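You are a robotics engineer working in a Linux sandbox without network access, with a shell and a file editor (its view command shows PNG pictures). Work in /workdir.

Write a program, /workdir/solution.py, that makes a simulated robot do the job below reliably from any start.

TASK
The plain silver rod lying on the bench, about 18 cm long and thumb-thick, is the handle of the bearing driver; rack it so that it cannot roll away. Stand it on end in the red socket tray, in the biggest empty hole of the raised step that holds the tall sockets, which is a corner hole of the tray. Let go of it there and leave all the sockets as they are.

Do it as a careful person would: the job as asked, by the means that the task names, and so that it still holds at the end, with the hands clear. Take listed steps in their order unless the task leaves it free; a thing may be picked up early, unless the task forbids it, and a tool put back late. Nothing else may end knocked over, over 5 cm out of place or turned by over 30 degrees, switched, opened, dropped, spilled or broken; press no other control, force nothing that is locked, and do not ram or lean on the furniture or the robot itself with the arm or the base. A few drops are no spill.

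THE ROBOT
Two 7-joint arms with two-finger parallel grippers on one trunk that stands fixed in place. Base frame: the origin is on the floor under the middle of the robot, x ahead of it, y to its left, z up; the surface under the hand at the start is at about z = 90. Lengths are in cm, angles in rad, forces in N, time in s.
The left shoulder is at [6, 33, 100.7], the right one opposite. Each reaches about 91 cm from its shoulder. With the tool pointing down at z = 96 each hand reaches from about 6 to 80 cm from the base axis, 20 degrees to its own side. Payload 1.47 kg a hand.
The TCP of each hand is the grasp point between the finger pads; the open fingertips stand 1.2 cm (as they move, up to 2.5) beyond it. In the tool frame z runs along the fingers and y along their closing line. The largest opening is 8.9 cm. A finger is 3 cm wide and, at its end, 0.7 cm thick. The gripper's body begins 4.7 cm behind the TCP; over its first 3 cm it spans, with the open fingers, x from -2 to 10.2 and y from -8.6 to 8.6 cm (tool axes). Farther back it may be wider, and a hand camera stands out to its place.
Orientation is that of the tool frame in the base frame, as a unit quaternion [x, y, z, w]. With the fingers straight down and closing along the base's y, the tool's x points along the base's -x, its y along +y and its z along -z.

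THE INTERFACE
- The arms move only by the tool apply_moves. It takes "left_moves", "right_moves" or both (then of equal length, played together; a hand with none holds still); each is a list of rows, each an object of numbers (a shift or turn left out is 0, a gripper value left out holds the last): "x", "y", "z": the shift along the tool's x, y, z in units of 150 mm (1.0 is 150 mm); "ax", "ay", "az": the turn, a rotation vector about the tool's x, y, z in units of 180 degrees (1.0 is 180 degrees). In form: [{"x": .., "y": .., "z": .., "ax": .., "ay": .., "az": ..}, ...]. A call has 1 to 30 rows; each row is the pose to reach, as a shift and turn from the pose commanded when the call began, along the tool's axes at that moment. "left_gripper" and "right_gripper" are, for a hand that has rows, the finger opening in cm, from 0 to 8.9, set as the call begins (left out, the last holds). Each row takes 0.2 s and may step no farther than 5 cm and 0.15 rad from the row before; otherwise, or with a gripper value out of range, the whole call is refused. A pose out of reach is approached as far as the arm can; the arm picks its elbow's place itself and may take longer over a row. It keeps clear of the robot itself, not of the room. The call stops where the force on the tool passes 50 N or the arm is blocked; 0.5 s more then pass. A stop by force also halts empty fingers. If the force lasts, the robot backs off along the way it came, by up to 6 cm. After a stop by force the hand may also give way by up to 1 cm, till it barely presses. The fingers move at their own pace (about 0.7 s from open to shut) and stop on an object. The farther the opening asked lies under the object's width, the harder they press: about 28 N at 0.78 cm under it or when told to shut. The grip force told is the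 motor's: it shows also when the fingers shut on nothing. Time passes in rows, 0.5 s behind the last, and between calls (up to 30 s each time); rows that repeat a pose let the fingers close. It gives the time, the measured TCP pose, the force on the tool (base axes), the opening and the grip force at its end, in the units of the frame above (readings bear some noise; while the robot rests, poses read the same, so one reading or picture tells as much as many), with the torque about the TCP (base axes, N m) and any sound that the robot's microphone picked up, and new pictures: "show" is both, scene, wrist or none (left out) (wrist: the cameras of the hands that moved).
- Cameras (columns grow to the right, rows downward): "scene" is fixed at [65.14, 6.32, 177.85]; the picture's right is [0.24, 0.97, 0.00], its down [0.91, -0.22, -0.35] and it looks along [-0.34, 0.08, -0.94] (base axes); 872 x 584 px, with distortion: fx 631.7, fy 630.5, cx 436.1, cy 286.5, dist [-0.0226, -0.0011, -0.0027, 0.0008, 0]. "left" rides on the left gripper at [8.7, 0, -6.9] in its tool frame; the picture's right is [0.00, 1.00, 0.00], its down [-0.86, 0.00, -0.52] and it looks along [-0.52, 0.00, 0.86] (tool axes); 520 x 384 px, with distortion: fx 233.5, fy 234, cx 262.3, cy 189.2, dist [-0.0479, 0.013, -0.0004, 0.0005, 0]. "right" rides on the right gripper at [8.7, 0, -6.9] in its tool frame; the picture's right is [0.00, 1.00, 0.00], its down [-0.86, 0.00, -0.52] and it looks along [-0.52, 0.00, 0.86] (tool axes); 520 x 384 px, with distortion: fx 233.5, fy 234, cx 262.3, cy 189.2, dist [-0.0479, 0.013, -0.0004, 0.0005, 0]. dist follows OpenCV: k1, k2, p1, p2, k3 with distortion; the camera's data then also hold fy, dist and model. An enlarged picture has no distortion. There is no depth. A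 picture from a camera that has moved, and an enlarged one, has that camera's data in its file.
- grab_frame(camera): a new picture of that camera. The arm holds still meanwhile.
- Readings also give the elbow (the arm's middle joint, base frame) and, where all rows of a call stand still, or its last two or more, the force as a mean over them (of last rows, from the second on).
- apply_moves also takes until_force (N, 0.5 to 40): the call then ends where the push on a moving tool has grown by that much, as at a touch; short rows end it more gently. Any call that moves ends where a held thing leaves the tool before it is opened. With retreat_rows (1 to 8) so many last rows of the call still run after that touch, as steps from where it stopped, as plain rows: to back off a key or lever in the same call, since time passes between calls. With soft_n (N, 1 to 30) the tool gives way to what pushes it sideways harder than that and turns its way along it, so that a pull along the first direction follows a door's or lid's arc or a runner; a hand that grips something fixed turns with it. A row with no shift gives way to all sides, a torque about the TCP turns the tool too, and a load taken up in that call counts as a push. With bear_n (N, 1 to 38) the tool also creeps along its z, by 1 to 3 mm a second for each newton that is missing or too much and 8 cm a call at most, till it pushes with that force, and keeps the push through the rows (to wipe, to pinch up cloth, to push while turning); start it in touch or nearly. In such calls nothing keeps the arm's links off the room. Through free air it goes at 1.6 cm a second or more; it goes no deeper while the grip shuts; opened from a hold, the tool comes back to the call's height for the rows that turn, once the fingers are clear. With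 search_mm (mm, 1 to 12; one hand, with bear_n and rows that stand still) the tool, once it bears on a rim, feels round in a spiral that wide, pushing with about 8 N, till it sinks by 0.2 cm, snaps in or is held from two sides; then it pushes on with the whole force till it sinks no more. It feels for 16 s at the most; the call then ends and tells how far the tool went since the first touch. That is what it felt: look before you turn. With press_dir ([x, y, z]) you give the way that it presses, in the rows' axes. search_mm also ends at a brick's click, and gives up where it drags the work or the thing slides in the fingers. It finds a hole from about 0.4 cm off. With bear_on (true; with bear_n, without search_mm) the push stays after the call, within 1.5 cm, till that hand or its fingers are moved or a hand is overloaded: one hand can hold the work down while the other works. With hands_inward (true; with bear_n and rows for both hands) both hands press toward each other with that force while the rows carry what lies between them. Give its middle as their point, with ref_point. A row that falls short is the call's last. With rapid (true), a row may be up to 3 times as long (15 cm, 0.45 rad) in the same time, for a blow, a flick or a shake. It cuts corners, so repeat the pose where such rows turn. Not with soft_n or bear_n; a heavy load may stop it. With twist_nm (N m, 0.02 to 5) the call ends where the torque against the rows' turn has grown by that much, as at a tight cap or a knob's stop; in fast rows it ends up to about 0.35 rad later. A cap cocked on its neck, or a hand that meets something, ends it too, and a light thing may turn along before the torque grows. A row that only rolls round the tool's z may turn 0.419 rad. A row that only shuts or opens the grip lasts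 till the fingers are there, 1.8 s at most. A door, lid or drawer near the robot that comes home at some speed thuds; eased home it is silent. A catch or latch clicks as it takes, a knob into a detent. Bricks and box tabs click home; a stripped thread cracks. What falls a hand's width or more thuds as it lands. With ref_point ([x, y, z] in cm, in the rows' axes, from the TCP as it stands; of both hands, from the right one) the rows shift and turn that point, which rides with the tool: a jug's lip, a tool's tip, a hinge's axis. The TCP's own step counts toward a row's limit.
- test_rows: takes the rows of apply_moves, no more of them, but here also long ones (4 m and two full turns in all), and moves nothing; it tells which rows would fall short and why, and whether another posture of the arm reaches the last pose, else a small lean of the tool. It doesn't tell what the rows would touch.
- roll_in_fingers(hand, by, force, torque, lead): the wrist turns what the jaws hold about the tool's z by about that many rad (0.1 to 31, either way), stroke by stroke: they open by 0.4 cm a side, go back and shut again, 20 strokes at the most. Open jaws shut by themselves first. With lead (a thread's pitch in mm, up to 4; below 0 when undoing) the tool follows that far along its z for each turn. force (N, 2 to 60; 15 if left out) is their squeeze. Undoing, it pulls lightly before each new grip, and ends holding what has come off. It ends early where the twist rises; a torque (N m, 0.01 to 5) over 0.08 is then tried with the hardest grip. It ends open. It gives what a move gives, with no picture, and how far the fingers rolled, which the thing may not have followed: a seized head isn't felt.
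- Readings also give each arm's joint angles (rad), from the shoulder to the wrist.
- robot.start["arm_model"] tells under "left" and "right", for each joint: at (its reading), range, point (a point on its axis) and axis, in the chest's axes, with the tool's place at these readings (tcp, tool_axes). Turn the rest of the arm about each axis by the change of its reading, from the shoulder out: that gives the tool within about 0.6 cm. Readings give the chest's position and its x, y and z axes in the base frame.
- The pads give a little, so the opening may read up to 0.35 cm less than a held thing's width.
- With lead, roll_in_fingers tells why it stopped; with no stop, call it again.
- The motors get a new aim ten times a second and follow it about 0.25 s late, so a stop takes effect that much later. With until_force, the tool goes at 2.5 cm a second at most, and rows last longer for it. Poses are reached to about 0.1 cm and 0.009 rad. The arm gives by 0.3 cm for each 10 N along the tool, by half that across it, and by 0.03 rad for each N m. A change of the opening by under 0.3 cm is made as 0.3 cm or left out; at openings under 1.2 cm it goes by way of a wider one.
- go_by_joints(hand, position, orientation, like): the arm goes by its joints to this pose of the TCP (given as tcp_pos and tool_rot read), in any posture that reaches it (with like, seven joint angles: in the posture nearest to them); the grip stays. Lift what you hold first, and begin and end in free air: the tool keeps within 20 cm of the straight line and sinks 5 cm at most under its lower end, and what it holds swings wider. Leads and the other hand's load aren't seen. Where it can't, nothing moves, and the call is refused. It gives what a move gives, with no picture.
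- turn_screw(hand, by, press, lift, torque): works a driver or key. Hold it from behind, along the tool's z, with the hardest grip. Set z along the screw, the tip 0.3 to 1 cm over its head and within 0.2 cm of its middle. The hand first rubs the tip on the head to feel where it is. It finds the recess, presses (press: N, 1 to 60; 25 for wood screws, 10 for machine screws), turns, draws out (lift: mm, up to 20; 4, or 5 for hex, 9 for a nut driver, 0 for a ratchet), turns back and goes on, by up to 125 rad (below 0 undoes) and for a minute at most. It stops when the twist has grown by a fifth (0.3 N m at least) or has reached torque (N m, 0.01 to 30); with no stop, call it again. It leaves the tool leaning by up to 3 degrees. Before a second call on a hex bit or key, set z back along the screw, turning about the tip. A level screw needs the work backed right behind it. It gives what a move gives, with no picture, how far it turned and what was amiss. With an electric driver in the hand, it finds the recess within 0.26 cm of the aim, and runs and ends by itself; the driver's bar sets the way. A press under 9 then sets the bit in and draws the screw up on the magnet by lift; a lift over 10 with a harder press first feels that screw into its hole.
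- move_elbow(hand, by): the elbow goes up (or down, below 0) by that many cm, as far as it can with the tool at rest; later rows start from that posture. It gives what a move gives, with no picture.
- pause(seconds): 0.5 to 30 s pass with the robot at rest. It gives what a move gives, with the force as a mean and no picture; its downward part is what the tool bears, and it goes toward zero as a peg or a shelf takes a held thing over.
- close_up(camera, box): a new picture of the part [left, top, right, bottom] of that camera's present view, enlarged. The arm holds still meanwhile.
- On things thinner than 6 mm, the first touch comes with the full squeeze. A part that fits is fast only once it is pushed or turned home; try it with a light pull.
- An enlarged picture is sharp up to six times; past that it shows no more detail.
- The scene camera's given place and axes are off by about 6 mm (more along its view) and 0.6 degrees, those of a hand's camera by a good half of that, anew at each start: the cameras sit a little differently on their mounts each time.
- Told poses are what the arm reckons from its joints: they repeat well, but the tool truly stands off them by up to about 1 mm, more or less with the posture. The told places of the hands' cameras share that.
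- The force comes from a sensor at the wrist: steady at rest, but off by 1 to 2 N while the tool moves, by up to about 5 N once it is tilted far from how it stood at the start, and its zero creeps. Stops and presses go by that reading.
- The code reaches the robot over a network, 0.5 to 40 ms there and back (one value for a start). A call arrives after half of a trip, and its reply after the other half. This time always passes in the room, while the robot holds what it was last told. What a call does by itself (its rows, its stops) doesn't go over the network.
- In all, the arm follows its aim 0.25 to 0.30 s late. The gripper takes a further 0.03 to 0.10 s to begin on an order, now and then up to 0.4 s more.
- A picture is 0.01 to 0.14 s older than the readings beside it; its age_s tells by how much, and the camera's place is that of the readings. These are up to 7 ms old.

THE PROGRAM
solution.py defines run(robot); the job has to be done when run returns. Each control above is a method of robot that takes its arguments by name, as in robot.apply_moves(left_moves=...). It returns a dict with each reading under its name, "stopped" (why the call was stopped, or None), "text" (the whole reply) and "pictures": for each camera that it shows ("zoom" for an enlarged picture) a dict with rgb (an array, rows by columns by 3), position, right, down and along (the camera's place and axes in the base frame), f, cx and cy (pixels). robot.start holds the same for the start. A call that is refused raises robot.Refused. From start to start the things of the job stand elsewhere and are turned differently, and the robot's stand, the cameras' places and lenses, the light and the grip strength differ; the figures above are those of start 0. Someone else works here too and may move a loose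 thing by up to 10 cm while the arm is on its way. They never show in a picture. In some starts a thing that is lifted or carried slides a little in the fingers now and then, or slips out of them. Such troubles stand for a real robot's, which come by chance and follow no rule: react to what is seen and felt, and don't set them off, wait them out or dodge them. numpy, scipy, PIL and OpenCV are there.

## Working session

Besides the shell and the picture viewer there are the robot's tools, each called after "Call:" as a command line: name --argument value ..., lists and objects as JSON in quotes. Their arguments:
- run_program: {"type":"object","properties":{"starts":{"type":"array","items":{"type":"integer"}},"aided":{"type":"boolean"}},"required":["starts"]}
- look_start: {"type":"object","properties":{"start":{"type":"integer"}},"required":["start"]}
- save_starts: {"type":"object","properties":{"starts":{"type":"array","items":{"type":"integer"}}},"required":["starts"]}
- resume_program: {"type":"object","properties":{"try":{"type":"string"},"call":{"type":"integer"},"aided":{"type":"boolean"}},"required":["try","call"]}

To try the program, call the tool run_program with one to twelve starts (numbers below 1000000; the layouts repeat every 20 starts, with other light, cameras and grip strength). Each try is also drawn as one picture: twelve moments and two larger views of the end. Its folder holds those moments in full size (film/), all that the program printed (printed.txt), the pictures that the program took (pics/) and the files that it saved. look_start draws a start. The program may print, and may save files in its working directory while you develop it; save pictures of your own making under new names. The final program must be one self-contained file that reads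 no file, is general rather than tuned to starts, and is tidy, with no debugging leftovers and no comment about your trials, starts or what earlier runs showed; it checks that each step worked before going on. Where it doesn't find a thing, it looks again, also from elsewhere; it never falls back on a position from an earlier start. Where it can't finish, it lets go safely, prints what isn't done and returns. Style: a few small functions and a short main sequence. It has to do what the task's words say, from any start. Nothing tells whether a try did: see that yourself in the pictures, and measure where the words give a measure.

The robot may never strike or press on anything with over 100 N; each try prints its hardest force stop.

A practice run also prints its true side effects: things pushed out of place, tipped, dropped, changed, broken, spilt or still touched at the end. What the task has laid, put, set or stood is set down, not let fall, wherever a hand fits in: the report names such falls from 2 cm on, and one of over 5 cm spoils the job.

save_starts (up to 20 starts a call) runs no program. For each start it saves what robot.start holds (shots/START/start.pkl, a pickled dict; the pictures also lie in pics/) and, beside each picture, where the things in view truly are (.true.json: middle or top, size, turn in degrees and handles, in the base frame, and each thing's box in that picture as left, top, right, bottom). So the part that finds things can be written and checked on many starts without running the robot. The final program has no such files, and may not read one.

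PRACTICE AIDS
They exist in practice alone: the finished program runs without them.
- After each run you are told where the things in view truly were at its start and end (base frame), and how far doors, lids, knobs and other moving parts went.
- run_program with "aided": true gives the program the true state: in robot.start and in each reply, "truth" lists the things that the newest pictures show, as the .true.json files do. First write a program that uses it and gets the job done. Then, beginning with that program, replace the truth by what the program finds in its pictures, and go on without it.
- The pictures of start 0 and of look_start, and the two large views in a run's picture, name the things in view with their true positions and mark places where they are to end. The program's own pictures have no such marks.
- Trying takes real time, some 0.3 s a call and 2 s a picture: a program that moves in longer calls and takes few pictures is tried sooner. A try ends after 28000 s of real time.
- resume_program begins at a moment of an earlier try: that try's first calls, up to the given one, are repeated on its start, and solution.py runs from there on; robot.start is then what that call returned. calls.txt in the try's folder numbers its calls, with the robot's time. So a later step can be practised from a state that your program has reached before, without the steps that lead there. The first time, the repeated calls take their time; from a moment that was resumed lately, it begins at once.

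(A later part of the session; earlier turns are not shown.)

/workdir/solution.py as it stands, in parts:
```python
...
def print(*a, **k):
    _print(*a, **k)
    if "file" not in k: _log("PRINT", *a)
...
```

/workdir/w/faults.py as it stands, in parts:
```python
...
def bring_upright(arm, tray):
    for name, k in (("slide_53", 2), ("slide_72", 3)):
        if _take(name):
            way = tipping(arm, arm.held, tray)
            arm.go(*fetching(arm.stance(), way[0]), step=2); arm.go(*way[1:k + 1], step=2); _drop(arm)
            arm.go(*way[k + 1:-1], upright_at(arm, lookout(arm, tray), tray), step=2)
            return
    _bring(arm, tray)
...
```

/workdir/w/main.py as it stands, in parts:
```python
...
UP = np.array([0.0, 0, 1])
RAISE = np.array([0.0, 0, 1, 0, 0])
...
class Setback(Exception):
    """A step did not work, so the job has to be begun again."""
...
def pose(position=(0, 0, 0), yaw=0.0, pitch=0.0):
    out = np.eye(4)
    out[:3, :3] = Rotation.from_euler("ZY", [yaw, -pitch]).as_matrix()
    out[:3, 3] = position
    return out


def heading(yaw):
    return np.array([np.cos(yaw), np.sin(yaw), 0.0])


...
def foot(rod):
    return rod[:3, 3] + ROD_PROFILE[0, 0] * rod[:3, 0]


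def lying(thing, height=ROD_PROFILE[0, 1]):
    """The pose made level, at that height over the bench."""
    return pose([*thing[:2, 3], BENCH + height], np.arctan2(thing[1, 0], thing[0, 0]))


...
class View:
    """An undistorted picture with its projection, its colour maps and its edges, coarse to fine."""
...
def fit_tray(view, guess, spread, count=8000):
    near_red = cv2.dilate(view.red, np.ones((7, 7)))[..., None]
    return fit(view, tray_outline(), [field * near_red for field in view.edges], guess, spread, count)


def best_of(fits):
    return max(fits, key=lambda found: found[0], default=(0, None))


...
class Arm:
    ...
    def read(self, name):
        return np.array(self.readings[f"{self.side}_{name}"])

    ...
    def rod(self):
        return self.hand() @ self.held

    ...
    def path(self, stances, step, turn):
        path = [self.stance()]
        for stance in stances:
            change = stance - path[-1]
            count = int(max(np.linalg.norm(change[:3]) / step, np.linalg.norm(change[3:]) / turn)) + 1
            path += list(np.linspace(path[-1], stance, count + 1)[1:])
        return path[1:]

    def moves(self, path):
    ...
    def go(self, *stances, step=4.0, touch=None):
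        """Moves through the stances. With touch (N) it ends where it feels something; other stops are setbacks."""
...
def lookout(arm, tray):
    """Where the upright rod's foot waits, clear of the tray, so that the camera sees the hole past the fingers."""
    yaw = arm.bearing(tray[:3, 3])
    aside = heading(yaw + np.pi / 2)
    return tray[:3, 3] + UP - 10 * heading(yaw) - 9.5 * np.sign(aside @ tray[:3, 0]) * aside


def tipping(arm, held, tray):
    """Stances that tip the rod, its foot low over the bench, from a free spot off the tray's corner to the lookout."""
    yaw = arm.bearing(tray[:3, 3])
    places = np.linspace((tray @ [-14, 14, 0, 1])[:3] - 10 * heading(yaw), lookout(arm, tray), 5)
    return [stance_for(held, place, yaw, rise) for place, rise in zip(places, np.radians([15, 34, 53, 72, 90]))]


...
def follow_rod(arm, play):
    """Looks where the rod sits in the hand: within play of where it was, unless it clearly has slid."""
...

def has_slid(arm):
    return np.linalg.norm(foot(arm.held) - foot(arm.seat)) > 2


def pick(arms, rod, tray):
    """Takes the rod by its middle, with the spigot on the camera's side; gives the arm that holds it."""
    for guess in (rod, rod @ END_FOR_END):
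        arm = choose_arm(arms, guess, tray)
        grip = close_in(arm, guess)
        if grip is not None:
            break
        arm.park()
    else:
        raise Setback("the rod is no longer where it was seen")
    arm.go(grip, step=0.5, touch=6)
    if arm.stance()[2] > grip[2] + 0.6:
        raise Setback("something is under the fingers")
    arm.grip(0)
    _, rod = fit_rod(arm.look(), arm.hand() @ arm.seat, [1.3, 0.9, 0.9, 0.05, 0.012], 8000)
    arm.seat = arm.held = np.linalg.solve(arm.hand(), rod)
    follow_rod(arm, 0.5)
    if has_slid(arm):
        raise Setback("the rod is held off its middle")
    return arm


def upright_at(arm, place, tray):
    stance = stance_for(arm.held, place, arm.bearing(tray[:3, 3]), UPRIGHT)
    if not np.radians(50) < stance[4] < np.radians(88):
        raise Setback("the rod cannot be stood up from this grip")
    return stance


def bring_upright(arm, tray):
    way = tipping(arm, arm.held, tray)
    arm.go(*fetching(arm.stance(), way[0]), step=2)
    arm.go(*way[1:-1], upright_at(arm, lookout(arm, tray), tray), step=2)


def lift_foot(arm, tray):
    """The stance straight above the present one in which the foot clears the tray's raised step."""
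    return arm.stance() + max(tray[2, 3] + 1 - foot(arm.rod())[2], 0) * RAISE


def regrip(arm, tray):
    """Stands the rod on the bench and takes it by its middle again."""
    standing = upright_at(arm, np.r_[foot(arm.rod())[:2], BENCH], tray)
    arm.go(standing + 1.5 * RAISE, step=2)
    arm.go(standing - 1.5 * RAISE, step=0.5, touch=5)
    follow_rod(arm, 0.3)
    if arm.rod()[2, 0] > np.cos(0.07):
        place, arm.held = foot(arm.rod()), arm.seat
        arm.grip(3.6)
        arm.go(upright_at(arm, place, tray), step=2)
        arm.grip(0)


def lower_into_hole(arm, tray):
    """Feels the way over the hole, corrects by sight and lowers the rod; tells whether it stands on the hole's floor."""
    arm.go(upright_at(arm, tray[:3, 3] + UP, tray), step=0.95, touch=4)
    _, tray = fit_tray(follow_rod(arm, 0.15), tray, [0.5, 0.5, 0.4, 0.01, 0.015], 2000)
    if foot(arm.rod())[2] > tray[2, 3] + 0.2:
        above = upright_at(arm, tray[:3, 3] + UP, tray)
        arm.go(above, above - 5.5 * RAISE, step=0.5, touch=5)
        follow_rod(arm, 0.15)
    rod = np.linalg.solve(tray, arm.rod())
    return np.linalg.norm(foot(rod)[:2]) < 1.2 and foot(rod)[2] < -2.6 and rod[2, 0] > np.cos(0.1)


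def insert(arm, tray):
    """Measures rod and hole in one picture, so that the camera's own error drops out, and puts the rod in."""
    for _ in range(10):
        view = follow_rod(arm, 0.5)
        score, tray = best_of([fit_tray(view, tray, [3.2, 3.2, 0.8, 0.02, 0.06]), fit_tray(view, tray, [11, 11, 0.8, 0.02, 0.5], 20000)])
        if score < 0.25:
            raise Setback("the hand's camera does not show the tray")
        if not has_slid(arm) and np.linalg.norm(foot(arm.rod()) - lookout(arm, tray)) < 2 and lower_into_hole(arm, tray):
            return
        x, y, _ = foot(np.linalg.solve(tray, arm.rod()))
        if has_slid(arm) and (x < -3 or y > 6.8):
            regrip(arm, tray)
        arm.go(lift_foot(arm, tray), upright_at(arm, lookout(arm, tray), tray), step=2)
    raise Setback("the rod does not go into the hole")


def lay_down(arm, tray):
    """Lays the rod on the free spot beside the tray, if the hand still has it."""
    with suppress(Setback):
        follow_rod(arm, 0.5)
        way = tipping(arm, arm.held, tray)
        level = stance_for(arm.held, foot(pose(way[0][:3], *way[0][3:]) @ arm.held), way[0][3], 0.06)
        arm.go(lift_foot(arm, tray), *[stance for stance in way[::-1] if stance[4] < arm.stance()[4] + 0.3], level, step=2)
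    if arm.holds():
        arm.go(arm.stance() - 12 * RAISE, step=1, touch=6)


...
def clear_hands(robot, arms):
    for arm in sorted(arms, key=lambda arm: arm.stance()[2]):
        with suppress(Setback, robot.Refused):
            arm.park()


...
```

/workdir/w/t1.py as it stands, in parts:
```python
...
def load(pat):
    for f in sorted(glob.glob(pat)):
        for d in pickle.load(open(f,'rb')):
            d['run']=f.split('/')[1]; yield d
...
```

```bash
cd /workdir && cat > w/brief.sh <<'E'
grep -vE "test |search|close_up|fit_rod|_gripper': 5.5" $1/log.txt | sed -E "s/stopped in row ([0-9]+) \((left|right) hand\): the (force on the tool changed|held thing left)[^[]*/STOP\1 \3 /; s/grab_frame \{'camera': '([a-z]+)'\}/\1/; s/\{'until_force': ([0-9]+)\}/uf\1/; s/ w [0-9.]+ [0-9.]+ / /; s/ +/ /g; s/'(left|right)_gripper'/g/" | cut -c1-170
E
bash w/brief.sh runs/014_start1 | awk '$1>15'
```

```text
 16.7 #6 left 6 {} [31.93, 45.01, 120.0] F [-0.3, -0.1, -0.1] [53.0, 3.6, 91.2] 
 16.7 FAULT blind_tray
 18.9 #7 left 8 {} [44.97, 17.93, 121.99] F [0.0, 0.3, 0.2] [53.0, 3.6, 91.2] 
 18.9 #8 left ([53.0, 3.6, 91.2], 105.0, 0)
 18.9 fit_tray 0.27 [82.27 32.72 94.61] yaw -110.0 rise -0.3 moved [-0.15 0.93 0.81]
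 18.9 fit_tray 0.72 [72.41 2.8 95.08] yaw 73.7 rise -0.6 moved [ 0.43 -0.51 1.28]
 18.9 fit_tray 0.29 [78.37 37.72 93.32] yaw -99.5 rise 0.6 moved [ 3. -2.04 -0.48]
 24.7 #10 left 9 {} [32.08, 44.95, 119.94] F [-0.4, 0.1, 0.1] [53.0, 3.6, 91.2] 
 24.7 #11 scene ([53.0, 3.6, 91.2], 105.0, 0)
 31.2 #16 left 15 {} [52.41, 4.94, 100.95] F [-0.1, 0.0, 0.0] [53.0, 3.6, 91.2] 
 31.2 #17 left ([53.0, 3.6, 91.2], 105.0, 0)
 32.6 #18 left 3 {} [52.35, 4.77, 96.51] F [0.1, 0.0, 0.3] [50.0, 12.5, 91.2] 
 32.6 #19 left ([50.0, 12.5, 91.2], 105.0, 13)
 38.1 #21 left 16 {} [32.18, 45.14, 119.76] F [-0.3, -0.1, -0.1] [50.0, 12.5, 91.2] 
 42.8 #23 left 17 {} [52.75, 2.84, 100.96] F [0.0, 0.0, 0.1] [50.0, 12.5, 91.2] 
 42.8 #24 left ([50.0, 12.5, 91.2], 105.0, 13)
 44.2 #25 left 3 {} [52.37, 5.87, 96.44] F [-0.1, 0.2, 0.2] [50.0, 12.5, 91.2] 
 44.2 #26 left ([50.0, 12.5, 91.2], 105.0, 13)
 50.3 #28 left 19 {} [31.95, 45.1, 119.88] F [0.0, 0.1, 0.3] [50.0, 12.5, 91.2] 
 50.3 PRINT Setback: the rod is no longer where it was seen.
 50.3 #29 scene ([50.0, 12.5, 91.2], 105.0, 13)
 50.3 fit_tray 0.54 [77.68 34.06 92. ] yaw -105.2 rise -0.6 moved [-0.03 0.36 -1.8 ]
 50.3 fit_tray 0.80 [72.33 2.49 94.85] yaw 74.5 rise -0.6 moved [0.11 0.09 1.05]
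 50.3 fit_tray 0.16 [80.51 44.87 91.8 ] yaw -104.7 rise -0.2 moved [ 2.19 2.13 -2. ]
 50.3 #30 scene ([50.0, 12.5, 91.2], 105.0, 13)
 57.6 #35 left 15 {} [49.9, 13.91, 100.88] F [-0.3, 0.0, -0.1] [50.0, 12.5, 91.2] 
 57.6 #36 left ([50.0, 12.5, 91.2], 105.0, 13)
 59.1 #37 left 3 {} [49.39, 13.76, 96.47] F [0.1, 0.1, -0.1] [50.0, 12.5, 91.2] 
 59.1 #38 left ([50.0, 12.5, 91.2], 105.0, 13)
 61.4 #39 left 8 uf6 [49.39, 13.89, 92.96] F [0.0, -0.1, 0.2] [50.0, 12.5, 91.2] 
 62.5 #40 left 1 {g: 0} [49.36, 13.89, 92.95] F [0.1, 0.0, 0.4] [49.8, 12.5, 91.2] 
 62.5 #41 left ([49.8, 12.5, 91.2], 106.0, 18)
 63.7 #43 left ([49.8, 12.5, 91.2], 105.0, 18)
 63.7 follow 0.38 0.63 0.40 0.37 0.37 0.37 held [-0.61 0.25 -1.48] 15.2 foot [51.85 4.02 91.63] rise 0.3
 69.4 #44 left 24 {} [54.52, -7.32, 97.63] F [-0.2, 0.0, -1.9] [53.7, -7.9, 95.5] 
 71.7 #45 left 9 {} [54.59, -7.2, 97.66] F [-0.1, -0.1, -1.8] [53.7, -6.8, 95.6] 
 74.7 #46 left 12 {} [58.04, -1.74, 104.99] F [-0.3, -0.1, -1.8] [59.7, -2.5, 103.5] 
 74.7 FAULT giveup
 75.7 #48 left ([59.7, -2.5, 103.5], -54.0, 90)
 75.7 follow 0.28 0.52 0.27 0.28 0.33 0.35 held [-0.51 0.26 -1.55] 15.4 foot [59.4 -2.13 94.88] rise 89.7
 80.0 #49 left 16 {} [54.92, -7.41, 95.76] F [0.1, -0.1, -2.1] [53.7, -6.8, 93.9] 
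 83.1 #51 left 13 uf6 [54.93, -7.35, 92.98] F [-0.2, 0.1, -1.8] STOP4 force on the tool changed [53.7, -6.7, 91.2] 
 83.1 PRINT Setback: forced.
 89.0 #53 left 18 {} [32.08, 45.07, 119.93] F [-0.2, 0.0, 0.1] [53.7, -6.7, 91.2] 
 89.0 #54 scene ([53.7, -6.7, 91.2], -25.0, 15)
 89.0 fit_tray 0.54 [77.69 34.05 92.07] yaw -105.2 rise -0.6 moved [-0.02 0.38 -1.73]
 89.0 fit_tray 0.78 [72.32 2.5 94.52] yaw 74.5 rise -0.1 moved [0.11 0.1 0.72]
 89.0 fit_tray 0.16 [80.41 44.79 91.85] yaw -104.5 rise -0.1 moved [ 2.28 2.04 -1.95]
 89.0 #55 scene ([53.7, -6.7, 91.2], -25.0, 15)
 96.0 #59 right 14 {} [54.18, -6.81, 100.92] F [0.0, 0.0, 0.2] [53.7, -6.7, 91.2] 
 96.0 #60 right ([53.7, -6.7, 91.2], -25.0, 15)
 97.5 #61 right 3 {} [54.53, -7.3, 96.39] F [0.0, -0.1, -0.1] [53.7, -6.7, 91.2] 
 97.5 #62 right ([53.7, -6.7, 91.2], -25.0, 15)
 99.6 #63 right 7 uf6 [54.57, -7.24, 92.93] F [0.2, -0.1, 0.6] [53.7, -6.7, 91.2] 
 100.7 #64 right 1 {g: 0} [54.58, -7.25, 92.94] F [-0.5, -0.1, 0.3] [53.6, -6.8, 91.2] 
 100.7 #65 right ([53.6, -6.8, 91.2], -25.0, 15)
 101.9 #67 right ([53.6, -6.8, 91.2], -25.0, 15)
 101.9 follow 0.37 0.60 0.43 0.39 0.44 0.43 held [-0.55 -0.05 -1.66] 14.5 foot [45.39 -2.91 91.56] rise -0.5
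 105.5 #68 right 14 {} [54.61, -7.53, 97.8] F [-0.1, 0.2, -1.9] [54.2, -7.8, 95.8] 
 109.2 #69 right 12 {} [66.67, -11.21, 104.97] F [0.1, 0.0, -2.0] [68.3, -10.2, 104.0] 
 109.2 FAULT slide_giveup
 109.2 FAULT slide
 110.2 #70 right 1 {g: 2.75} [66.73, -11.23, 105.03] F [0.4, 0.4, 0.4] [68.5, -10.2, 99.2] 
 111.1 #71 right 1 {g: 0} [66.73, -11.23, 105.02] F [0.3, 0.3, 0.4] [68.5, -10.2, 99.2] 
 112.1 #73 right ([68.5, -10.2, 99.2], 23.0, 90)
 112.1 follow 0.30 0.30 0.36 0.48 0.45 0.30 held [-5.02 0.01 -2.58] 13.5 foot [ 67.6 -10.72 90.31] rise 88.7
 117.4 #74 right 18 {} [59.17, -5.31, 96.0] F [-0.1, -0.2, -2.0] [54.2, -8.1, 93.6] 
 120.6 #76 right 13 uf6 [59.1, -5.32, 93.16] F [0.0, 0.2, -2.1] STOP5 force on the tool changed [54.1, -8.1, 91.2] 
 120.6 PRINT Setback: forced.
 126.9 #78 right 16 {} [31.96, -45.06, 119.63] F [-0.3, -0.2, 0.2] [54.1, -8.1, 91.2] 
 126.9 #79 scene ([54.1, -8.1, 91.2], 29.0, 15)
 126.9 fit_tray 0.54 [77.75 34.02 92.09] yaw -105.3 rise -0.6 moved [-0.01 0.44 -1.71]
 126.9 fit_tray 0.79 [72.32 2.5 94.68] yaw 74.5 rise -0.3 moved [0.12 0.1 0.88]
 126.9 fit_tray 0.16 [80.43 44.81 91.82] yaw -104.6 rise -0.5 moved [ 2.26 2.06 -1.98]
 126.9 #80 scene ([54.1, -8.1, 91.2], 29.0, 15)
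 134.3 #83 right 14 {} [54.55, -7.65, 100.91] F [0.2, 0.1, 0.3] [54.1, -8.1, 91.2] 
 134.3 #84 right ([54.1, -8.1, 91.2], 29.0, 15)
 135.7 #85 right 3 {} [54.85, -7.58, 96.52] F [0.1, -0.4, 0.0] [54.1, -8.1, 91.2] 
 135.7 #86 right ([54.1, -8.1, 91.2], 29.0, 15)
 138.0 #87 right 8 uf6 [54.98, -7.58, 92.78] F [-0.1, 0.4, 0.0] [54.1, -8.1, 91.2] 
 140.0 #88 right 1 {g: 0} [55.0, -7.5, 92.8] F [-0.3, -0.9, 0.0] [54.1, -8.0, 91.2] 
 140.0 #89 right ([54.1, -8.0, 91.2], 28.0, 15)
 141.2 #91 right ([54.1, -8.0, 91.2], 28.0, 15)
 141.2 follow 0.32 0.57 0.26 0.26 0.31 0.31 held [-0.59 0.04 -1.47] 14.7 foot [ 45.98 -12.16 91.57] rise -0.3
 143.5 #92 right 7 {} [54.65, -7.51, 97.62] F [-0.1, -0.1, -1.9] [54.2, -7.8, 95.8] 
 146.4 #93 right 12 {} [66.87, -11.18, 104.96] F [0.2, 0.7, -1.7] [68.4, -10.3, 104.0] 
 146.4 FAULT slide_lookout
 146.4 FAULT slide
 147.4 #94 right 1 {g: 2.75} [66.92, -11.25, 104.96] F [0.5, 0.2, 0.3] [68.7, -10.2, 99.2] 
 148.3 #95 right 1 {g: 0} [66.91, -11.25, 104.95] F [0.2, 0.2, 0.2] [68.7, -10.2, 99.2] 
 149.3 #97 right ([68.7, -10.2, 99.2], 25.0, 89)
 149.3 follow 0.25 0.30 0.32 0.50 0.45 0.33 held [-4.79 -0.03 -2.48] 12.8 foot [ 67.65 -10.81 90.49] rise 88.0
 149.3 fit_tray 0.78 [72.18 1.97 93.91] yaw 74.3 rise 1.1 moved [-0.55 -0.01 0.11]
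 149.3 fit_tray 0.78 [72.17 1.97 93.92] yaw 74.3 rise 1.1 moved [-0.56 -0. 0.12]
 151.4 #98 right 1 {} [66.42, -11.43, 105.87] F [0.6, 0.7, -1.6] [68.4, -10.3, 100.2] 
 152.8 #99 right 6 uf5 [66.45, -11.49, 104.83] F [0.8, 0.3, 0.3] STOP5 force on the tool changed [68.4, -10.4, 99.2] 
 153.8 #101 right ([68.4, -10.4, 99.2], -162.0, 90)
 153.8 follow 0.30 0.29 0.29 0.50 0.45 0.30 held [-4.84 -0.07 -2.37] 11.5 foot [ 67.45 -11.09 90.39] rise 88.9
 155.1 #102 right 1 {g: 3.6} [66.43, -11.42, 104.84] F [0.4, 0.2, 0.5] [68.5, -10.4, 99.2] 
 156.2 #103 right 3 {} [66.4, -11.77, 100.56] F [0.1, 0.5, 0.1] [68.5, -10.4, 99.2] 
 157.1 #104 right 1 {g: 0} [66.38, -11.77, 100.54] F [-0.1, 0.9, 0.4] [68.6, -10.5, 99.2] 
 158.5 #105 right 4 {} [66.81, -11.83, 105.1] F [0.4, 0.3, -1.5] [69.0, -10.6, 103.8] 
 159.5 #107 right ([68.9, -10.6, 103.7], 3.0, 89)
 159.5 follow 0.34 0.60 0.37 0.35 0.40 0.43 held [-0.68 0.04 -2.25] 13.8 foot [ 68.3 -10.85 94.62] rise 88.6
 159.5 fit_tray 0.78 [72.3 2.17 93.7 ] yaw 74.3 rise 1.4 moved [ 0.21 -0.06 -0.22]
 159.5 fit_tray 0.78 [72.31 2.15 93.7 ] yaw 74.3 rise 1.4 moved [ 0.2 -0.07 -0.21]
 159.5 FAULT miss
 166.1 #108 right 14 uf4 [69.15, 0.6, 105.04] F [0.4, 0.7, -1.8] [71.3, 1.8, 103.8] 
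 167.1 #110 right ([71.3, 1.8, 103.7], -121.0, 90)
 167.1 follow 0.39 0.60 0.34 0.49 0.49 0.46 held [-0.65 0.01 -2.18] 13.9 foot [70.88 1.59 94.64] rise 89.4
 167.1 fit_tray 0.38 [71.52 1.96 94.09] yaw 73.5 rise 1.0 moved [ 0.5 -0.5 0.4]
 170.9 #111 right 14 uf5 [69.92, 0.97, 100.83] F [1.6, 1.4, -0.2] STOP14 force on the tool changed [72.1, 2.2, 99.6] 
 171.9 #113 right ([72.1, 2.2, 99.6], -85.0, 90)
 171.9 follow 0.34 0.59 0.40 0.45 0.43 0.40 held [-0.66 0.05 -2.14] 13.3 foot [71.47 1.96 90.48] rise 89.3
 175.0 #115 right 5 {} [61.94, -3.37, 104.77] F [0.5, 0.4, 0.4] [72.1, 2.2, 99.6] 
 175.0 #116 right ([72.1, 2.2, 99.6], -17.0, 90)
 175.0 PRINT Done: the rod stands in the corner hole of the red tray.
 180.4 #118 right 16 {} [31.95, -45.03, 119.82] F [-0.3, -0.2, -0.1] [72.1, 2.2, 99.6] 
```

```bash
cd /workdir && bash w/brief.sh runs/014_start6 | awk '/FAULT slide_lookout/{p=1} p' | grep -v "fit_tray 0.[0-4][0-9] \[7[6-9]\|fit_tray 0.[0-4][0-9] \[8" | cut -c1-150 | head -95
```

```text
 111.8 FAULT slide_lookout
 111.8 FAULT slide
 113.0 #71 right 1 {g: 2.75} [66.53, -10.66, 104.95] F [0.1, 0.0, -0.2] [68.1, -9.7, 99.2] 
 114.0 #72 right 1 {g: 0} [66.53, -10.66, 104.95] F [0.0, 0.0, 0.0] [68.2, -9.8, 99.2] 
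 115.0 #74 right ([68.2, -9.8, 99.2], -85.0, 90)
 115.0 follow 0.33 0.36 0.38 0.58 0.56 0.36 held [-4.78 0.16 -3.36] 20.1 foot [68.89 -9.07 90.3 ] rise 84.9
 115.0 fit_tray 0.75 [72.5 2.33 93.49] yaw 74.5 rise 1.1 moved [-0.87 -0.58 -0.31]
 115.0 fit_tray 0.75 [72.51 2.35 93.47] yaw 74.5 rise 1.1 moved [-0.85 -0.59 -0.33]
 117.7 #75 right 1 {} [67.64, -10.07, 106.17] F [0.5, -0.4, -2.2] [68.8, -9.5, 100.3] 
 119.3 #76 right 6 uf5 [67.66, -9.88, 105.16] F [0.0, 0.6, 0.2] STOP5 force on the tool changed [68.9, -9.3, 99.3] 
 120.3 #78 right ([68.9, -9.3, 99.3], 29.0, 89)
 120.3 follow 0.27 0.27 0.34 0.56 0.55 0.33 held [-4.75 0.18 -3.3 ] 20.2 foot [68.98 -8.97 90.37] rise 89.4
 121.6 #79 right 1 {g: 3.6} [67.66, -9.93, 105.15] F [0.3, 0.0, -0.3] [68.0, -9.9, 99.2] 
 122.7 #80 right 3 {} [67.55, -9.96, 100.45] F [0.2, -0.3, 0.2] [68.2, -9.7, 99.2] 
 123.8 #81 right 1 {g: 0} [67.52, -9.98, 100.5] F [0.3, -1.1, 0.7] [68.2, -9.6, 99.2] 
 125.2 #82 right 4 {} [66.66, -11.61, 104.5] F [0.3, 0.2, -1.8] [67.3, -11.3, 103.2] 
 126.2 #84 right ([67.4, -11.3, 103.2], -8.0, 90)
 126.2 follow 0.32 0.43 0.54 0.39 0.41 0.39 held [-1.48 0.15 -1.07] 14.4 foot [ 67.1 -11.14 93.61] rise 89.3
 126.2 fit_tray 0.75 [72.54 2.43 93.33] yaw 74.5 rise 1.4 moved [ 0.1 -0.02 -0.16]
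 126.2 fit_tray 0.75 [72.57 2.45 93.31] yaw 74.5 rise 1.4 moved [ 0.13 -0.03 -0.18]
 126.2 FAULT miss
 133.9 #85 right 15 uf4 [70.53, 1.52, 105.2] F [0.0, 0.3, -2.0] [71.2, 1.9, 103.9] 
 135.0 #87 right ([71.2, 1.8, 103.9], 97.0, 90)
 135.0 follow 0.36 0.40 0.57 0.38 0.42 0.41 held [-1.39 0.11 -0.93] 15.1 foot [71.03 1.86 94.4 ] rise 89.5
 135.0 fit_tray 0.34 [71.74 2.16 93.72] yaw 73.6 rise 1.2 moved [ 0.43 -0.5 0.4 ]
 137.4 #88 right 14 uf5 [71.44, 1.73, 104.29] F [0.6, -1.0, 0.2] STOP8 force on the tool changed [72.1, 2.1, 103.0] 
 138.4 #90 right ([72.1, 2.1, 103.0], 27.0, 90)
 138.4 follow 0.32 0.37 0.55 0.37 0.42 0.43 held [-1.43 0.13 -0.85] 14.4 foot [71.7 2.11 93.49] rise 89.6
 141.1 #91 right 8 {} [67.79, -10.97, 105.14] F [0.2, -0.5, -2.1] [68.4, -10.6, 103.8] 
 142.1 #93 right ([68.5, -10.6, 103.9], 59.0, 90)
 142.1 follow 0.28 0.46 0.56 0.42 0.41 0.43 held [-1.36 0.13 -0.95] 15.0 foot [ 68.25 -10.55 94.43] rise 89.8
 142.1 fit_tray 0.76 [72.56 2.43 93.34] yaw 74.6 rise 1.3 moved [ 0. -0.02 0.01]
 142.1 fit_tray 0.76 [72.56 2.4 93.36] yaw 74.5 rise 1.3 moved [-0.02 -0.02 0.03]
 142.1 FAULT slide_over_tray
 149.8 #94 right 15 uf4 [68.02, 2.8, 105.1] F [0.3, -0.3, -1.9] [68.7, 3.1, 103.8] 
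 149.8 FAULT slide
 150.9 #95 right 1 {g: 2.75} [67.97, 2.84, 105.14] F [-0.5, -0.5, 1.2] [67.0, 2.1, 102.0] 
 151.8 #96 right 1 {g: 0} [67.95, 2.83, 105.2] F [0.1, -1.0, 2.3] [66.8, 2.3, 101.9] 
 154.2 #97 right 5 uf4 [72.15, 2.02, 104.94] F [-0.2, -0.1, 0.0] [69.7, 0.8, 101.9] 
 155.2 #99 right ([69.7, 0.8, 102.0], 10.0, 85)
 155.2 follow 0.26 0.24 0.21 0.42 0.27 0.32 held [-3.63 -0.01 -0.76] 28.1 foot [73.79 2.9 92.32] rise 77.0
 155.2 fit_tray 0.45 [72.73 2.65 92.97] yaw 74.8 rise 1.6 moved [ 0.28 -0.09 -0.4 ]
 157.9 #100 right 9 {} [69.06, -10.06, 107.2] F [0.0, 0.1, -1.7] [66.1, -11.5, 104.8] 
 158.9 #102 right ([66.1, -11.6, 104.8], 22.0, 80)
 158.9 follow 0.25 0.25 0.24 0.57 0.49 0.45 held [-3.23 -0.1 -0.97] 29.0 foot [ 68.74 -10.46 94.69] rise 88.8
 158.9 fit_tray 0.78 [72.46 2.28 93.53] yaw 74.4 rise 1.1 moved [-0.14 0.07 0.18]
 158.9 fit_tray 0.78 [72.46 2.27 93.55] yaw 74.4 rise 1.1 moved [-0.15 0.06 0.19]
 162.0 #103 right 2 {} [69.27, -10.02, 103.96] F [0.2, -0.1, -2.0] [66.3, -11.5, 101.6] 
 164.2 #104 right 6 uf5 [69.35, -9.93, 101.37] F [0.6, 0.0, 0.4] STOP6 force on the tool changed [66.4, -11.5, 99.0] 
 165.2 #106 right ([66.3, -11.5, 99.1], 24.0, 80)
 165.2 follow 0.26 0.29 0.23 0.56 0.48 0.46 held [-3.56 -0.07 -0.99] 28.5 foot [ 68.56 -10.59 88.58] rise 89.0
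 166.5 #107 right 1 {g: 3.6} [69.3, -9.96, 101.36] F [0.5, -0.2, 0.1] [71.5, -8.7, 92.0] 
 167.8 #108 right 3 {} [67.08, -11.55, 98.68] F [0.6, -0.1, -0.1] [71.5, -8.7, 92.0] 
 169.0 #109 right 1 {g: 0} [67.08, -11.53, 98.67] F [0.7, -0.2, 0.0] [71.5, -8.7, 92.0] 
 170.3 #110 right 4 {} [66.61, -11.69, 104.69] F [0.0, -0.3, -0.3] [71.5, -8.7, 92.0] 
 173.3 PRINT Setback: the rod is not in the hand.
 180.3 #115 right 16 {} [32.12, -45.17, 119.87] F [0.2, 0.0, -0.4] [71.5, -8.7, 92.0] 
 180.3 #116 scene ([71.5, -8.7, 92.0], 26.0, 72)
 180.3 fit_tray 0.53 [72.18 3.33 95.8 ] yaw 74.1 rise 0.4 moved [ 0.89 -0.17 2. ]
 180.3 fit_tray 0.16 [74.22 23.46 91.89] yaw -104.9 rise 0.2 moved [-1.22 0.17 -1.91]
 180.3 #117 scene ([71.5, -8.7, 92.0], 26.0, 72)
 188.5 #124 right 17 {} [71.8, -7.69, 101.02] F [0.1, 0.0, -0.2] [71.5, -8.7, 92.0] 
 188.5 #125 right ([71.5, -8.7, 92.0], 26.0, 72)
 190.0 #126 right 3 {} [72.09, -8.28, 96.48] F [0.2, 0.7, -0.3] [71.5, -8.7, 92.0] 
 190.0 #127 right ([71.5, -8.7, 92.0], 26.0, 72)
 193.2 #128 right 8 uf6 [71.47, -8.44, 92.93] F [0.1, 0.3, -0.4] [71.5, -8.7, 92.0] 
 194.3 #129 right 1 {g: 0} [71.49, -8.49, 92.94] F [-0.3, -1.6, 0.9] [71.4, -8.5, 92.0] 
 194.3 #130 right ([71.4, -8.5, 92.0], 25.0, 74)
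 195.4 #132 right ([71.4, -8.5, 92.0], 25.0, 74)
 195.4 follow 0.41 0.63 0.39 0.40 0.43 0.39 held [-0.58 0.15 -0.91] -0.0 foot [ 62.66 -12.38 91.12] rise 5.4
 198.9 #133 right 13 {} [54.29, -6.92, 97.28] F [0.0, 0.4, -2.3] [54.4, -6.9, 96.3] 
 199.9 #135 right ([54.4, -6.9, 96.3], 28.0, 75)
 199.9 follow 0.31 0.57 0.35 0.35 0.35 0.35 held [-0.59 0.14 -1.05] -1.4 foot [ 46.08 -11.16 94.01] rise 13.2
 201.5 #136 right 4 {} [54.78, -6.58, 95.41] F [0.0, 0.3, -2.2] [54.7, -6.6, 94.5] 
 204.7 #138 right 13 uf6 [54.77, -6.61, 92.69] F [0.2, 0.4, -1.6] STOP5 force on the tool changed [54.7, -6.7, 91.8] 
 204.7 PRINT Setback: the rod cannot be stood up from this grip.
 209.2 #140 right 15 {} [31.95, -45.03, 119.92] F [0.5, 0.6, -0.2] [54.7, -6.6, 91.2] 
 209.2 #141 scene ([54.7, -6.6, 91.2], 29.0, 75)
 209.2 fit_tray 0.52 [72.18 3.33 95.69] yaw 74.2 rise -0.4 moved [ 0.89 -0.16 1.89]
 209.2 fit_tray 0.16 [74.25 23.44 92.14] yaw -105.1 rise -0.2 moved [-1.2 0.21 -1.66]
 209.2 #142 scene ([54.7, -6.6, 91.2], 29.0, 75)
 216.3 #145 right 15 {} [54.86, -5.08, 100.71] F [0.5, 0.1, -0.3] [54.7, -6.6, 91.2] 
 216.3 #146 right ([54.7, -6.6, 91.2], 29.0, 75)
 217.9 #147 right 3 {} [55.19, -6.38, 96.44] F [0.1, 0.1, -0.4] [54.7, -6.6, 91.2] 
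 217.9 #148 right ([54.7, -6.6, 91.2], 29.0, 75)
 220.2 #149 right 8 uf6 [55.15, -6.29, 92.96] F [0.2, 0.4, 0.1] [54.7, -6.6, 91.2] 
 221.4 #150 right 1 {g: 0} [55.15, -6.3, 92.94] F [-0.1, -0.2, 1.1] [54.7, -6.6, 91.2] 
 221.4 #151 right ([54.7, -6.6, 91.2], 29.0, 75)
 222.5 #153 right ([54.7, -6.6, 91.2], 29.0, 75)
 222.5 follow 0.34 0.54 0.34 0.34 0.27 0.30 held [-0.52 0.14 -1.86] 15.2 foot [ 46.11 -10.99 91.25] rise 0.3
 224.7 #154 right 7 {} [54.52, -6.71, 98.05] F [-0.1, 0.2, -2.3] [54.5, -6.7, 96.2] 
 227.8 #155 right 12 {} [66.61, -10.76, 105.0] F [0.2, -0.5, -2.3] [68.2, -9.9, 104.5] 
 228.8 #157 right ([68.2, -9.9, 104.5], 60.0, 90)
 228.8 follow 0.38 0.65 0.47 0.43 0.43 0.44 held [-0.37 0.12 -1.75] 15.2 foot [67.93 -9.89 95. ] rise 89.9
 228.8 fit_tray 0.75 [72.48 2.29 93.53] yaw 74.4 rise 1.1 moved [-0.92 -0.57 -0.27]
```

```bash
cd /workdir && cat > w/plan.py <<'E'
import sys,pickle,numpy as np,cv2
sys.path.insert(0,'w'); import main as m
D=pickle.load(open('runs/013_start14/data.pkl','rb')); d=D[0]; v=m.View(d); P=m.lying(max([(x[4],x[5]) for x in d['fits']],key=lambda x:x[0])[1],1.0)
s=0.1; cells=np.array([[0,s,-50],[s,0,-35],[0,0,0],[0,0,1]])   # rows: tray x, cols: tray y
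im=cv2.warpPerspective(v.rgb,v.projection@P@cells,(800,750),flags=cv2.INTER_CUBIC|cv2.WARP_INVERSE_MAP).clip(0,255).astype(np.uint8)
for x in range(-50,26,10):
    cv2.line(im,(0,int((x+50)/s)),(800,int((x+50)/s)),(255,255,0),1); cv2.putText(im,'x%d'%x,(2,int((x+50)/s)-2),0,.45,(255,255,255),1)
for y in range(-30,46,10):
    cv2.line(im,(int((y+35)/s),0),(int((y+35)/s),750),(255,255,0),1); cv2.putText(im,'y%d'%y,(int((y+35)/s)+2,12),0,.45,(255,255,255),1)
cv2.imwrite('w/plan.png',im[...,::-1])
E
python w/plan.py
```

```text
(no output)
```

View /workdir/w/plan.png

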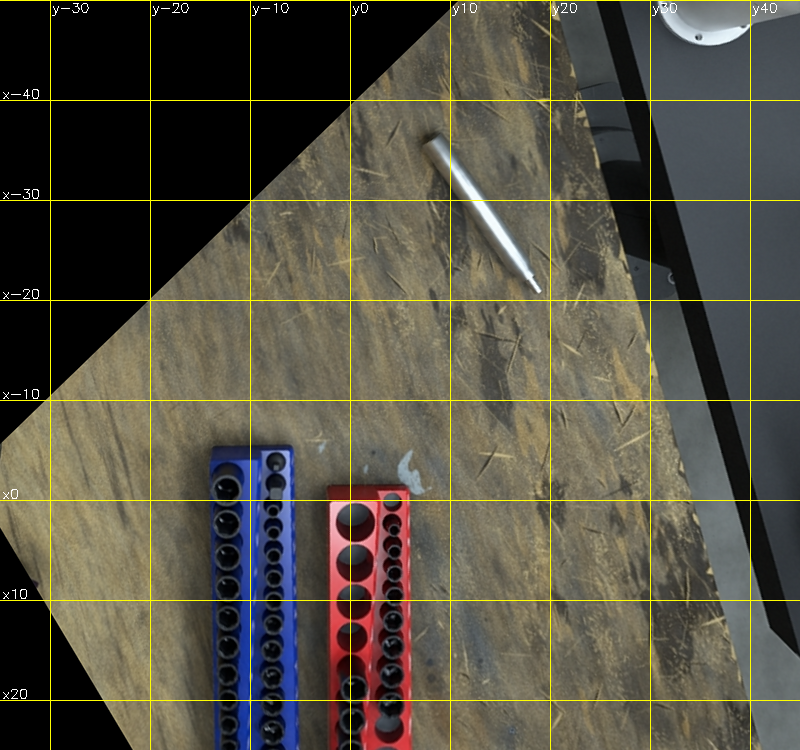

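```bash
cd /workdir && python - <<'E'
s=open('w/main.py').read()
s=s.replace('''    """Stances that tip the rod, its foot low over the bench, from a free spot off the tray's corner to the lookout."""''','''    """Stances that tip the rod upright, its foot low over the free bench off the tray's end."""''')
s=s.replace("- 10 * heading(yaw), lookout(arm, tray), 5)","- 10 * heading(yaw), lookout(arm, tray) - 8 * tray[:3, 0], 5)")
s=s.replace("arm.go(*way[1:-1], upright_at(arm, lookout(arm, tray), tray), step=2)","arm.go(*way[1:], upright_at(arm, lookout(arm, tray), tray), step=2)")
a=s.index("def regrip("); b=s.index("def lower_into_hole(")
s=s[:a]+s[b:]
a=s.index("def insert("); b=s.index("def lay_down(")
s=s[:a]+'''def insert(arm, tray):
    """Measures rod and hole in one picture, so that the camera's own error drops out, and puts the rod in."""
    for _ in range(6):
        view = follow_rod(arm, 0.5)
        check_seat(arm)
        score, tray = best_of([fit_tray(view, tray, [3.2, 3.2, 0.8, 0.02, 0.06]),
                               fit_tray(view, tray, [11, 11, 0.8, 0.02, 0.5], 20000)])
        if score < 0.25:
            raise Setback("the hand's camera does not show the tray")
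        if np.linalg.norm(foot(arm.rod()) - lookout(arm, tray)) < 2 and lower_into_hole(arm, tray):
            return
        arm.go(lift_foot(arm, tray), upright_at(arm, lookout(arm, tray), tray), step=2)
    raise Setback("the rod does not go into the hole")


'''+s[b:]
s=s.replace('''def has_slid(arm):
    return np.linalg.norm(foot(arm.held) - foot(arm.seat)) > 2
''','''def check_seat(arm):
    if np.linalg.norm(foot(arm.held) - foot(arm.seat)) > 2:
        raise Setback("the rod sits badly in the fingers")
''')
s=s.replace('''    if has_slid(arm):
        raise Setback("the rod is held off its middle")
''','''    check_seat(arm)
''')
open('w/main.py','w').write(s)
E
cat w/main.py > solution.py; cat >> solution.py <<'E'


def run(robot):
    readings = dict(robot.start)
    arms = [Arm(robot, side, readings) for side in ("left", "right")]
    clear_hands(robot, arms)
    for arm in arms:
        for lean in (15, 7):
            held = np.linalg.inv(pose([1.0, 0, 1.75], pitch=-np.radians(lean)))
            print(arm.side, lean)
            for x in (57.7, 62.7, 67.7, 72.7, 77.7):
                row = ""
                for y in (-2.7, 2.3, 7.3, 12.3, 17.3):
                    tray = pose([x, y, 93.8], np.radians(75)); way = tipping(arm, held, tray); arm.held = held
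                    end = upright_at(arm, tray[:3, 3] + UP, tray)
                    t = robot.test_rows(**arm.moves(arm.path([*way, upright_at(arm, lookout(arm, tray), tray), end, end - 4.5 * RAISE], 12, 0.4)))["text"]
                    row += " ok" if "fall short" not in t else " [" + t[:70] + "]"
                print(x, row)
E
```

```text
(no output)
```

Call:
run_program --starts '[1]' --aided true

```text
start 1: the program ran to its end; ended at 18 s after 106 calls; force stops 0; side effects: none; picture: runs/015_start1/film.png
truly, at the start (base frame, cm): driver handle middle [53.0, 3.6, 91.2], turned 105.0 degrees; red tray back row 1 hole top [72.7, 2.3, 90.4], turned -105.0 degrees; short socket middle [70.4, 8.4, 91.7], turned -107.0 degrees; short socket middle [69.9, 6.4, 91.7], turned -131.0 degrees; short socket middle [71.0, 10.5, 91.7], turned -139.0 degrees; short socket middle [69.3, 4.4, 91.7], turned -111.0 degrees; short socket middle [71.8, 12.6, 91.8], turned -35.0 degrees; short socket middle [72.5, 15.0, 91.8], turned -109.0 degrees; short socket middle [73.3, 17.6, 91.8], turned -105.0 degrees
truly, at the end (base frame, cm): driver handle middle [53.0, 3.6, 91.2], turned 105.0 degrees; red tray back row 1 hole top [72.7, 2.3, 90.4], turned -105.0 degrees
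truly, parts that move: tester hex turns from 0 (shut) to 60 (open) degrees: 0 at the start, 0 to 0 on the way, 0 at the end; red peak pointer turns from 0 (shut) to 62 (open) degrees: 0 at the start, 0 to 0 on the way, 0 at the end
left 15
57.7  ok ok ok ok ok
62.7  ok ok ok ok ok
67.7  ok ok ok ok ok
72.7  ok ok ok ok ok
77.7  [left hand would fall short: row 6 (row 6: the arm is stretched; short ] ok ok ok ok
left 7
57.7  ok ok ok ok ok
62.7  ok ok ok ok ok
67.7  ok ok ok ok ok
72.7  ok ok ok ok ok
77.7  ok ok ok ok ok
right 15
57.7  ok ok ok ok ok
62.7  ok ok ok ok ok
67.7  ok ok ok ok ok
72.7  ok ok ok ok ok
77.7  ok ok ok ok ok
right 7
57.7  ok ok ok ok ok
62.7  ok ok ok ok ok
67.7  ok ok ok ok ok
72.7  ok ok ok ok ok
77.7  ok ok ok ok ok
```

```bash
cd /workdir && sed -i 's/arm.go(\*way\[k + 1:-1\], upright_at/arm.go(*way[k + 1:], upright_at/' w/faults.py && (cat w/main.py w/devtail.py; echo 'FAULTS = ["slide_53","slide_72","slide_near_tray","slide_over_tray","slide_on_step"]'; cat w/faults.py) > solution.py; python -m py_compile solution.py
```

```text
(no output)
```

Call:
run_program --starts '[1,10,12]' --aided true

```text
start 1: the program ran to its end; ended at 318 s after 204 calls; force stops 0; side effects: none; picture: runs/016_start1/film.png
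truly, at the start (base frame, cm): driver handle middle [53.0, 3.6, 91.2], turned 105.0 degrees; red tray back row 1 hole top [72.7, 2.3, 90.4], turned -105.0 degrees; short socket middle [70.4, 8.4, 91.7], turned -107.0 degrees; short socket middle [69.9, 6.4, 91.7], turned -131.0 degrees; short socket middle [71.0, 10.5, 91.7], turned -139.0 degrees; short socket middle [69.3, 4.4, 91.7], turned -111.0 degrees; short socket middle [71.8, 12.6, 91.8], turned -35.0 degrees; short socket middle [72.5, 15.0, 91.8], turned -109.0 degrees; short socket middle [73.3, 17.6, 91.8], turned -105.0 degrees
truly, at the end (base frame, cm): driver handle middle [72.8, 2.3, 99.6], turned -7.0 degrees; red tray back row 1 hole top [72.7, 2.3, 90.4], turned -105.0 degrees
truly, parts that move: tester hex turns from 0 (shut) to 60 (open) degrees: 0 at the start, 0 to 0 on the way, 0 at the end; red peak pointer turns from 0 (shut) to 62 (open) degrees: 0 at the start, 0 to 0 on the way, 0 at the end
Setback: the rod is not in the hand.
Setback: the rod is no longer where it was seen.
Setback: the rod cannot be stood up from this grip.
Setback: the rod cannot be stood up from this grip.
Setback: the rod cannot be stood up from this grip.
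Setback: the rod sits badly in the fingers.
Done: the rod stands in the corner hole of the red tray.

start 10: the program ran to its end; ended at 286 s after 180 calls; force stops 0; side effects: none; picture: runs/016_start10/film.png
truly, at the start (base frame, cm): driver handle middle [46.5, -22.8, 91.2], turned -5.0 degrees; red tray back row 1 hole top [72.7, 7.3, 90.4], turned -105.0 degrees; short socket middle [69.3, 9.4, 91.7], turned -111.0 degrees; short socket middle [69.9, 11.4, 91.7], turned -131.0 degrees; short socket middle [70.4, 13.4, 91.7], turned -107.0 degrees; short socket middle [71.0, 15.5, 91.7], turned -139.0 degrees; short socket middle [71.8, 17.6, 91.8], turned -35.0 degrees; tester hex middle [55.2, -53.9, 95.0], turned to 0.0 degrees (shut 0.0, open 60.0); short socket middle [72.5, 20.0, 91.8], turned -109.0 degrees
truly, at the end (base frame, cm): driver handle middle [72.8, 7.2, 99.6], turned -46.0 degrees; red tray back row 1 hole top [72.7, 7.3, 90.4], turned -105.0 degrees; tester hex middle [55.2, -53.9, 95.0], turned to 0.0 degrees (shut 0.0, open 60.0); red peak pointer middle [59.8, -51.7, 94.6], turned to 0.0 degrees (shut 0.0, open 62.0)
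truly, parts that move: tester hex turns from 0 (shut) to 60 (open) degrees: 0 at the start, 0 to 0 on the way, 0 at the end; red peak pointer turns from 0 (shut) to 62 (open) degrees: 0 at the start, 0 to 0 on the way, 0 at the end
Setback: the rod is not in the hand.
Setback: the rod cannot be stood up from this grip.
Setback: the rod cannot be stood up from this grip.
Setback: the rod sits badly in the fingers.
Setback: the rod is not seen standing in the hole.
Done: the rod stands in the corner hole of the red tray.

start 12: the program ran to its end; ended at 317 s after 206 calls; force stops 0; side effects: none; picture: runs/016_start12/film.png
truly, at the start (base frame, cm): driver handle middle [41.9, 7.3, 91.2], turned 99.0 degrees; red tray back row 1 hole top [72.7, 7.3, 90.4], turned -105.0 degrees; short socket middle [71.0, 15.5, 91.7], turned -139.0 degrees; short socket middle [70.4, 13.4, 91.7], turned -107.0 degrees; short socket middle [71.8, 17.6, 91.8], turned -35.0 degrees; short socket middle [72.5, 20.0, 91.8], turned -109.0 degrees; short socket middle [69.9, 11.4, 91.7], turned -131.0 degrees; short socket middle [69.3, 9.4, 91.7], turned -111.0 degrees; short socket middle [73.3, 22.6, 91.8], turned -105.0 degrees; short socket middle [74.1, 25.4, 91.8], turned -103.0 degrees; socket tray middle [75.4, 23.2, 91.9], turned -105.0 degrees; deep socket middle [76.9, 20.8, 93.5], turned -85.0 degrees; deep socket middle [77.8, 23.5, 93.5], turned -113.0 degrees; deep socket middle [78.6, 26.2, 93.5], turned -83.0 degrees; deep socket middle [79.4, 28.6, 93.5], turned 65.0 degrees
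truly, at the end (base frame, cm): driver handle middle [72.8, 7.1, 99.6], turned -59.0 degrees; tester hex middle [55.3, -53.8, 95.0], turned to 0.0 degrees (shut 0.0, open 60.0); red peak pointer middle [59.8, -51.7, 94.6], turned to 0.0 degrees (shut 0.0, open 62.0)
truly, parts that move: tester hex turns from 0 (shut) to 60 (open) degrees: 0 at the start, 0 to 0 on the way, 0 at the end; red peak pointer turns from 0 (shut) to 62 (open) degrees: 0 at the start, 0 to 0 on the way, 0 at the end
Setback: the rod is not in the hand.
Setback: the rod is not in the hand.
Setback: the rod cannot be stood up from this grip.
Setback: the rod sits badly in the fingers.
Setback: the rod sits badly in the fingers.
Setback: the hand fell short of its aim.
Done: the rod stands in the corner hole of the red tray.
```

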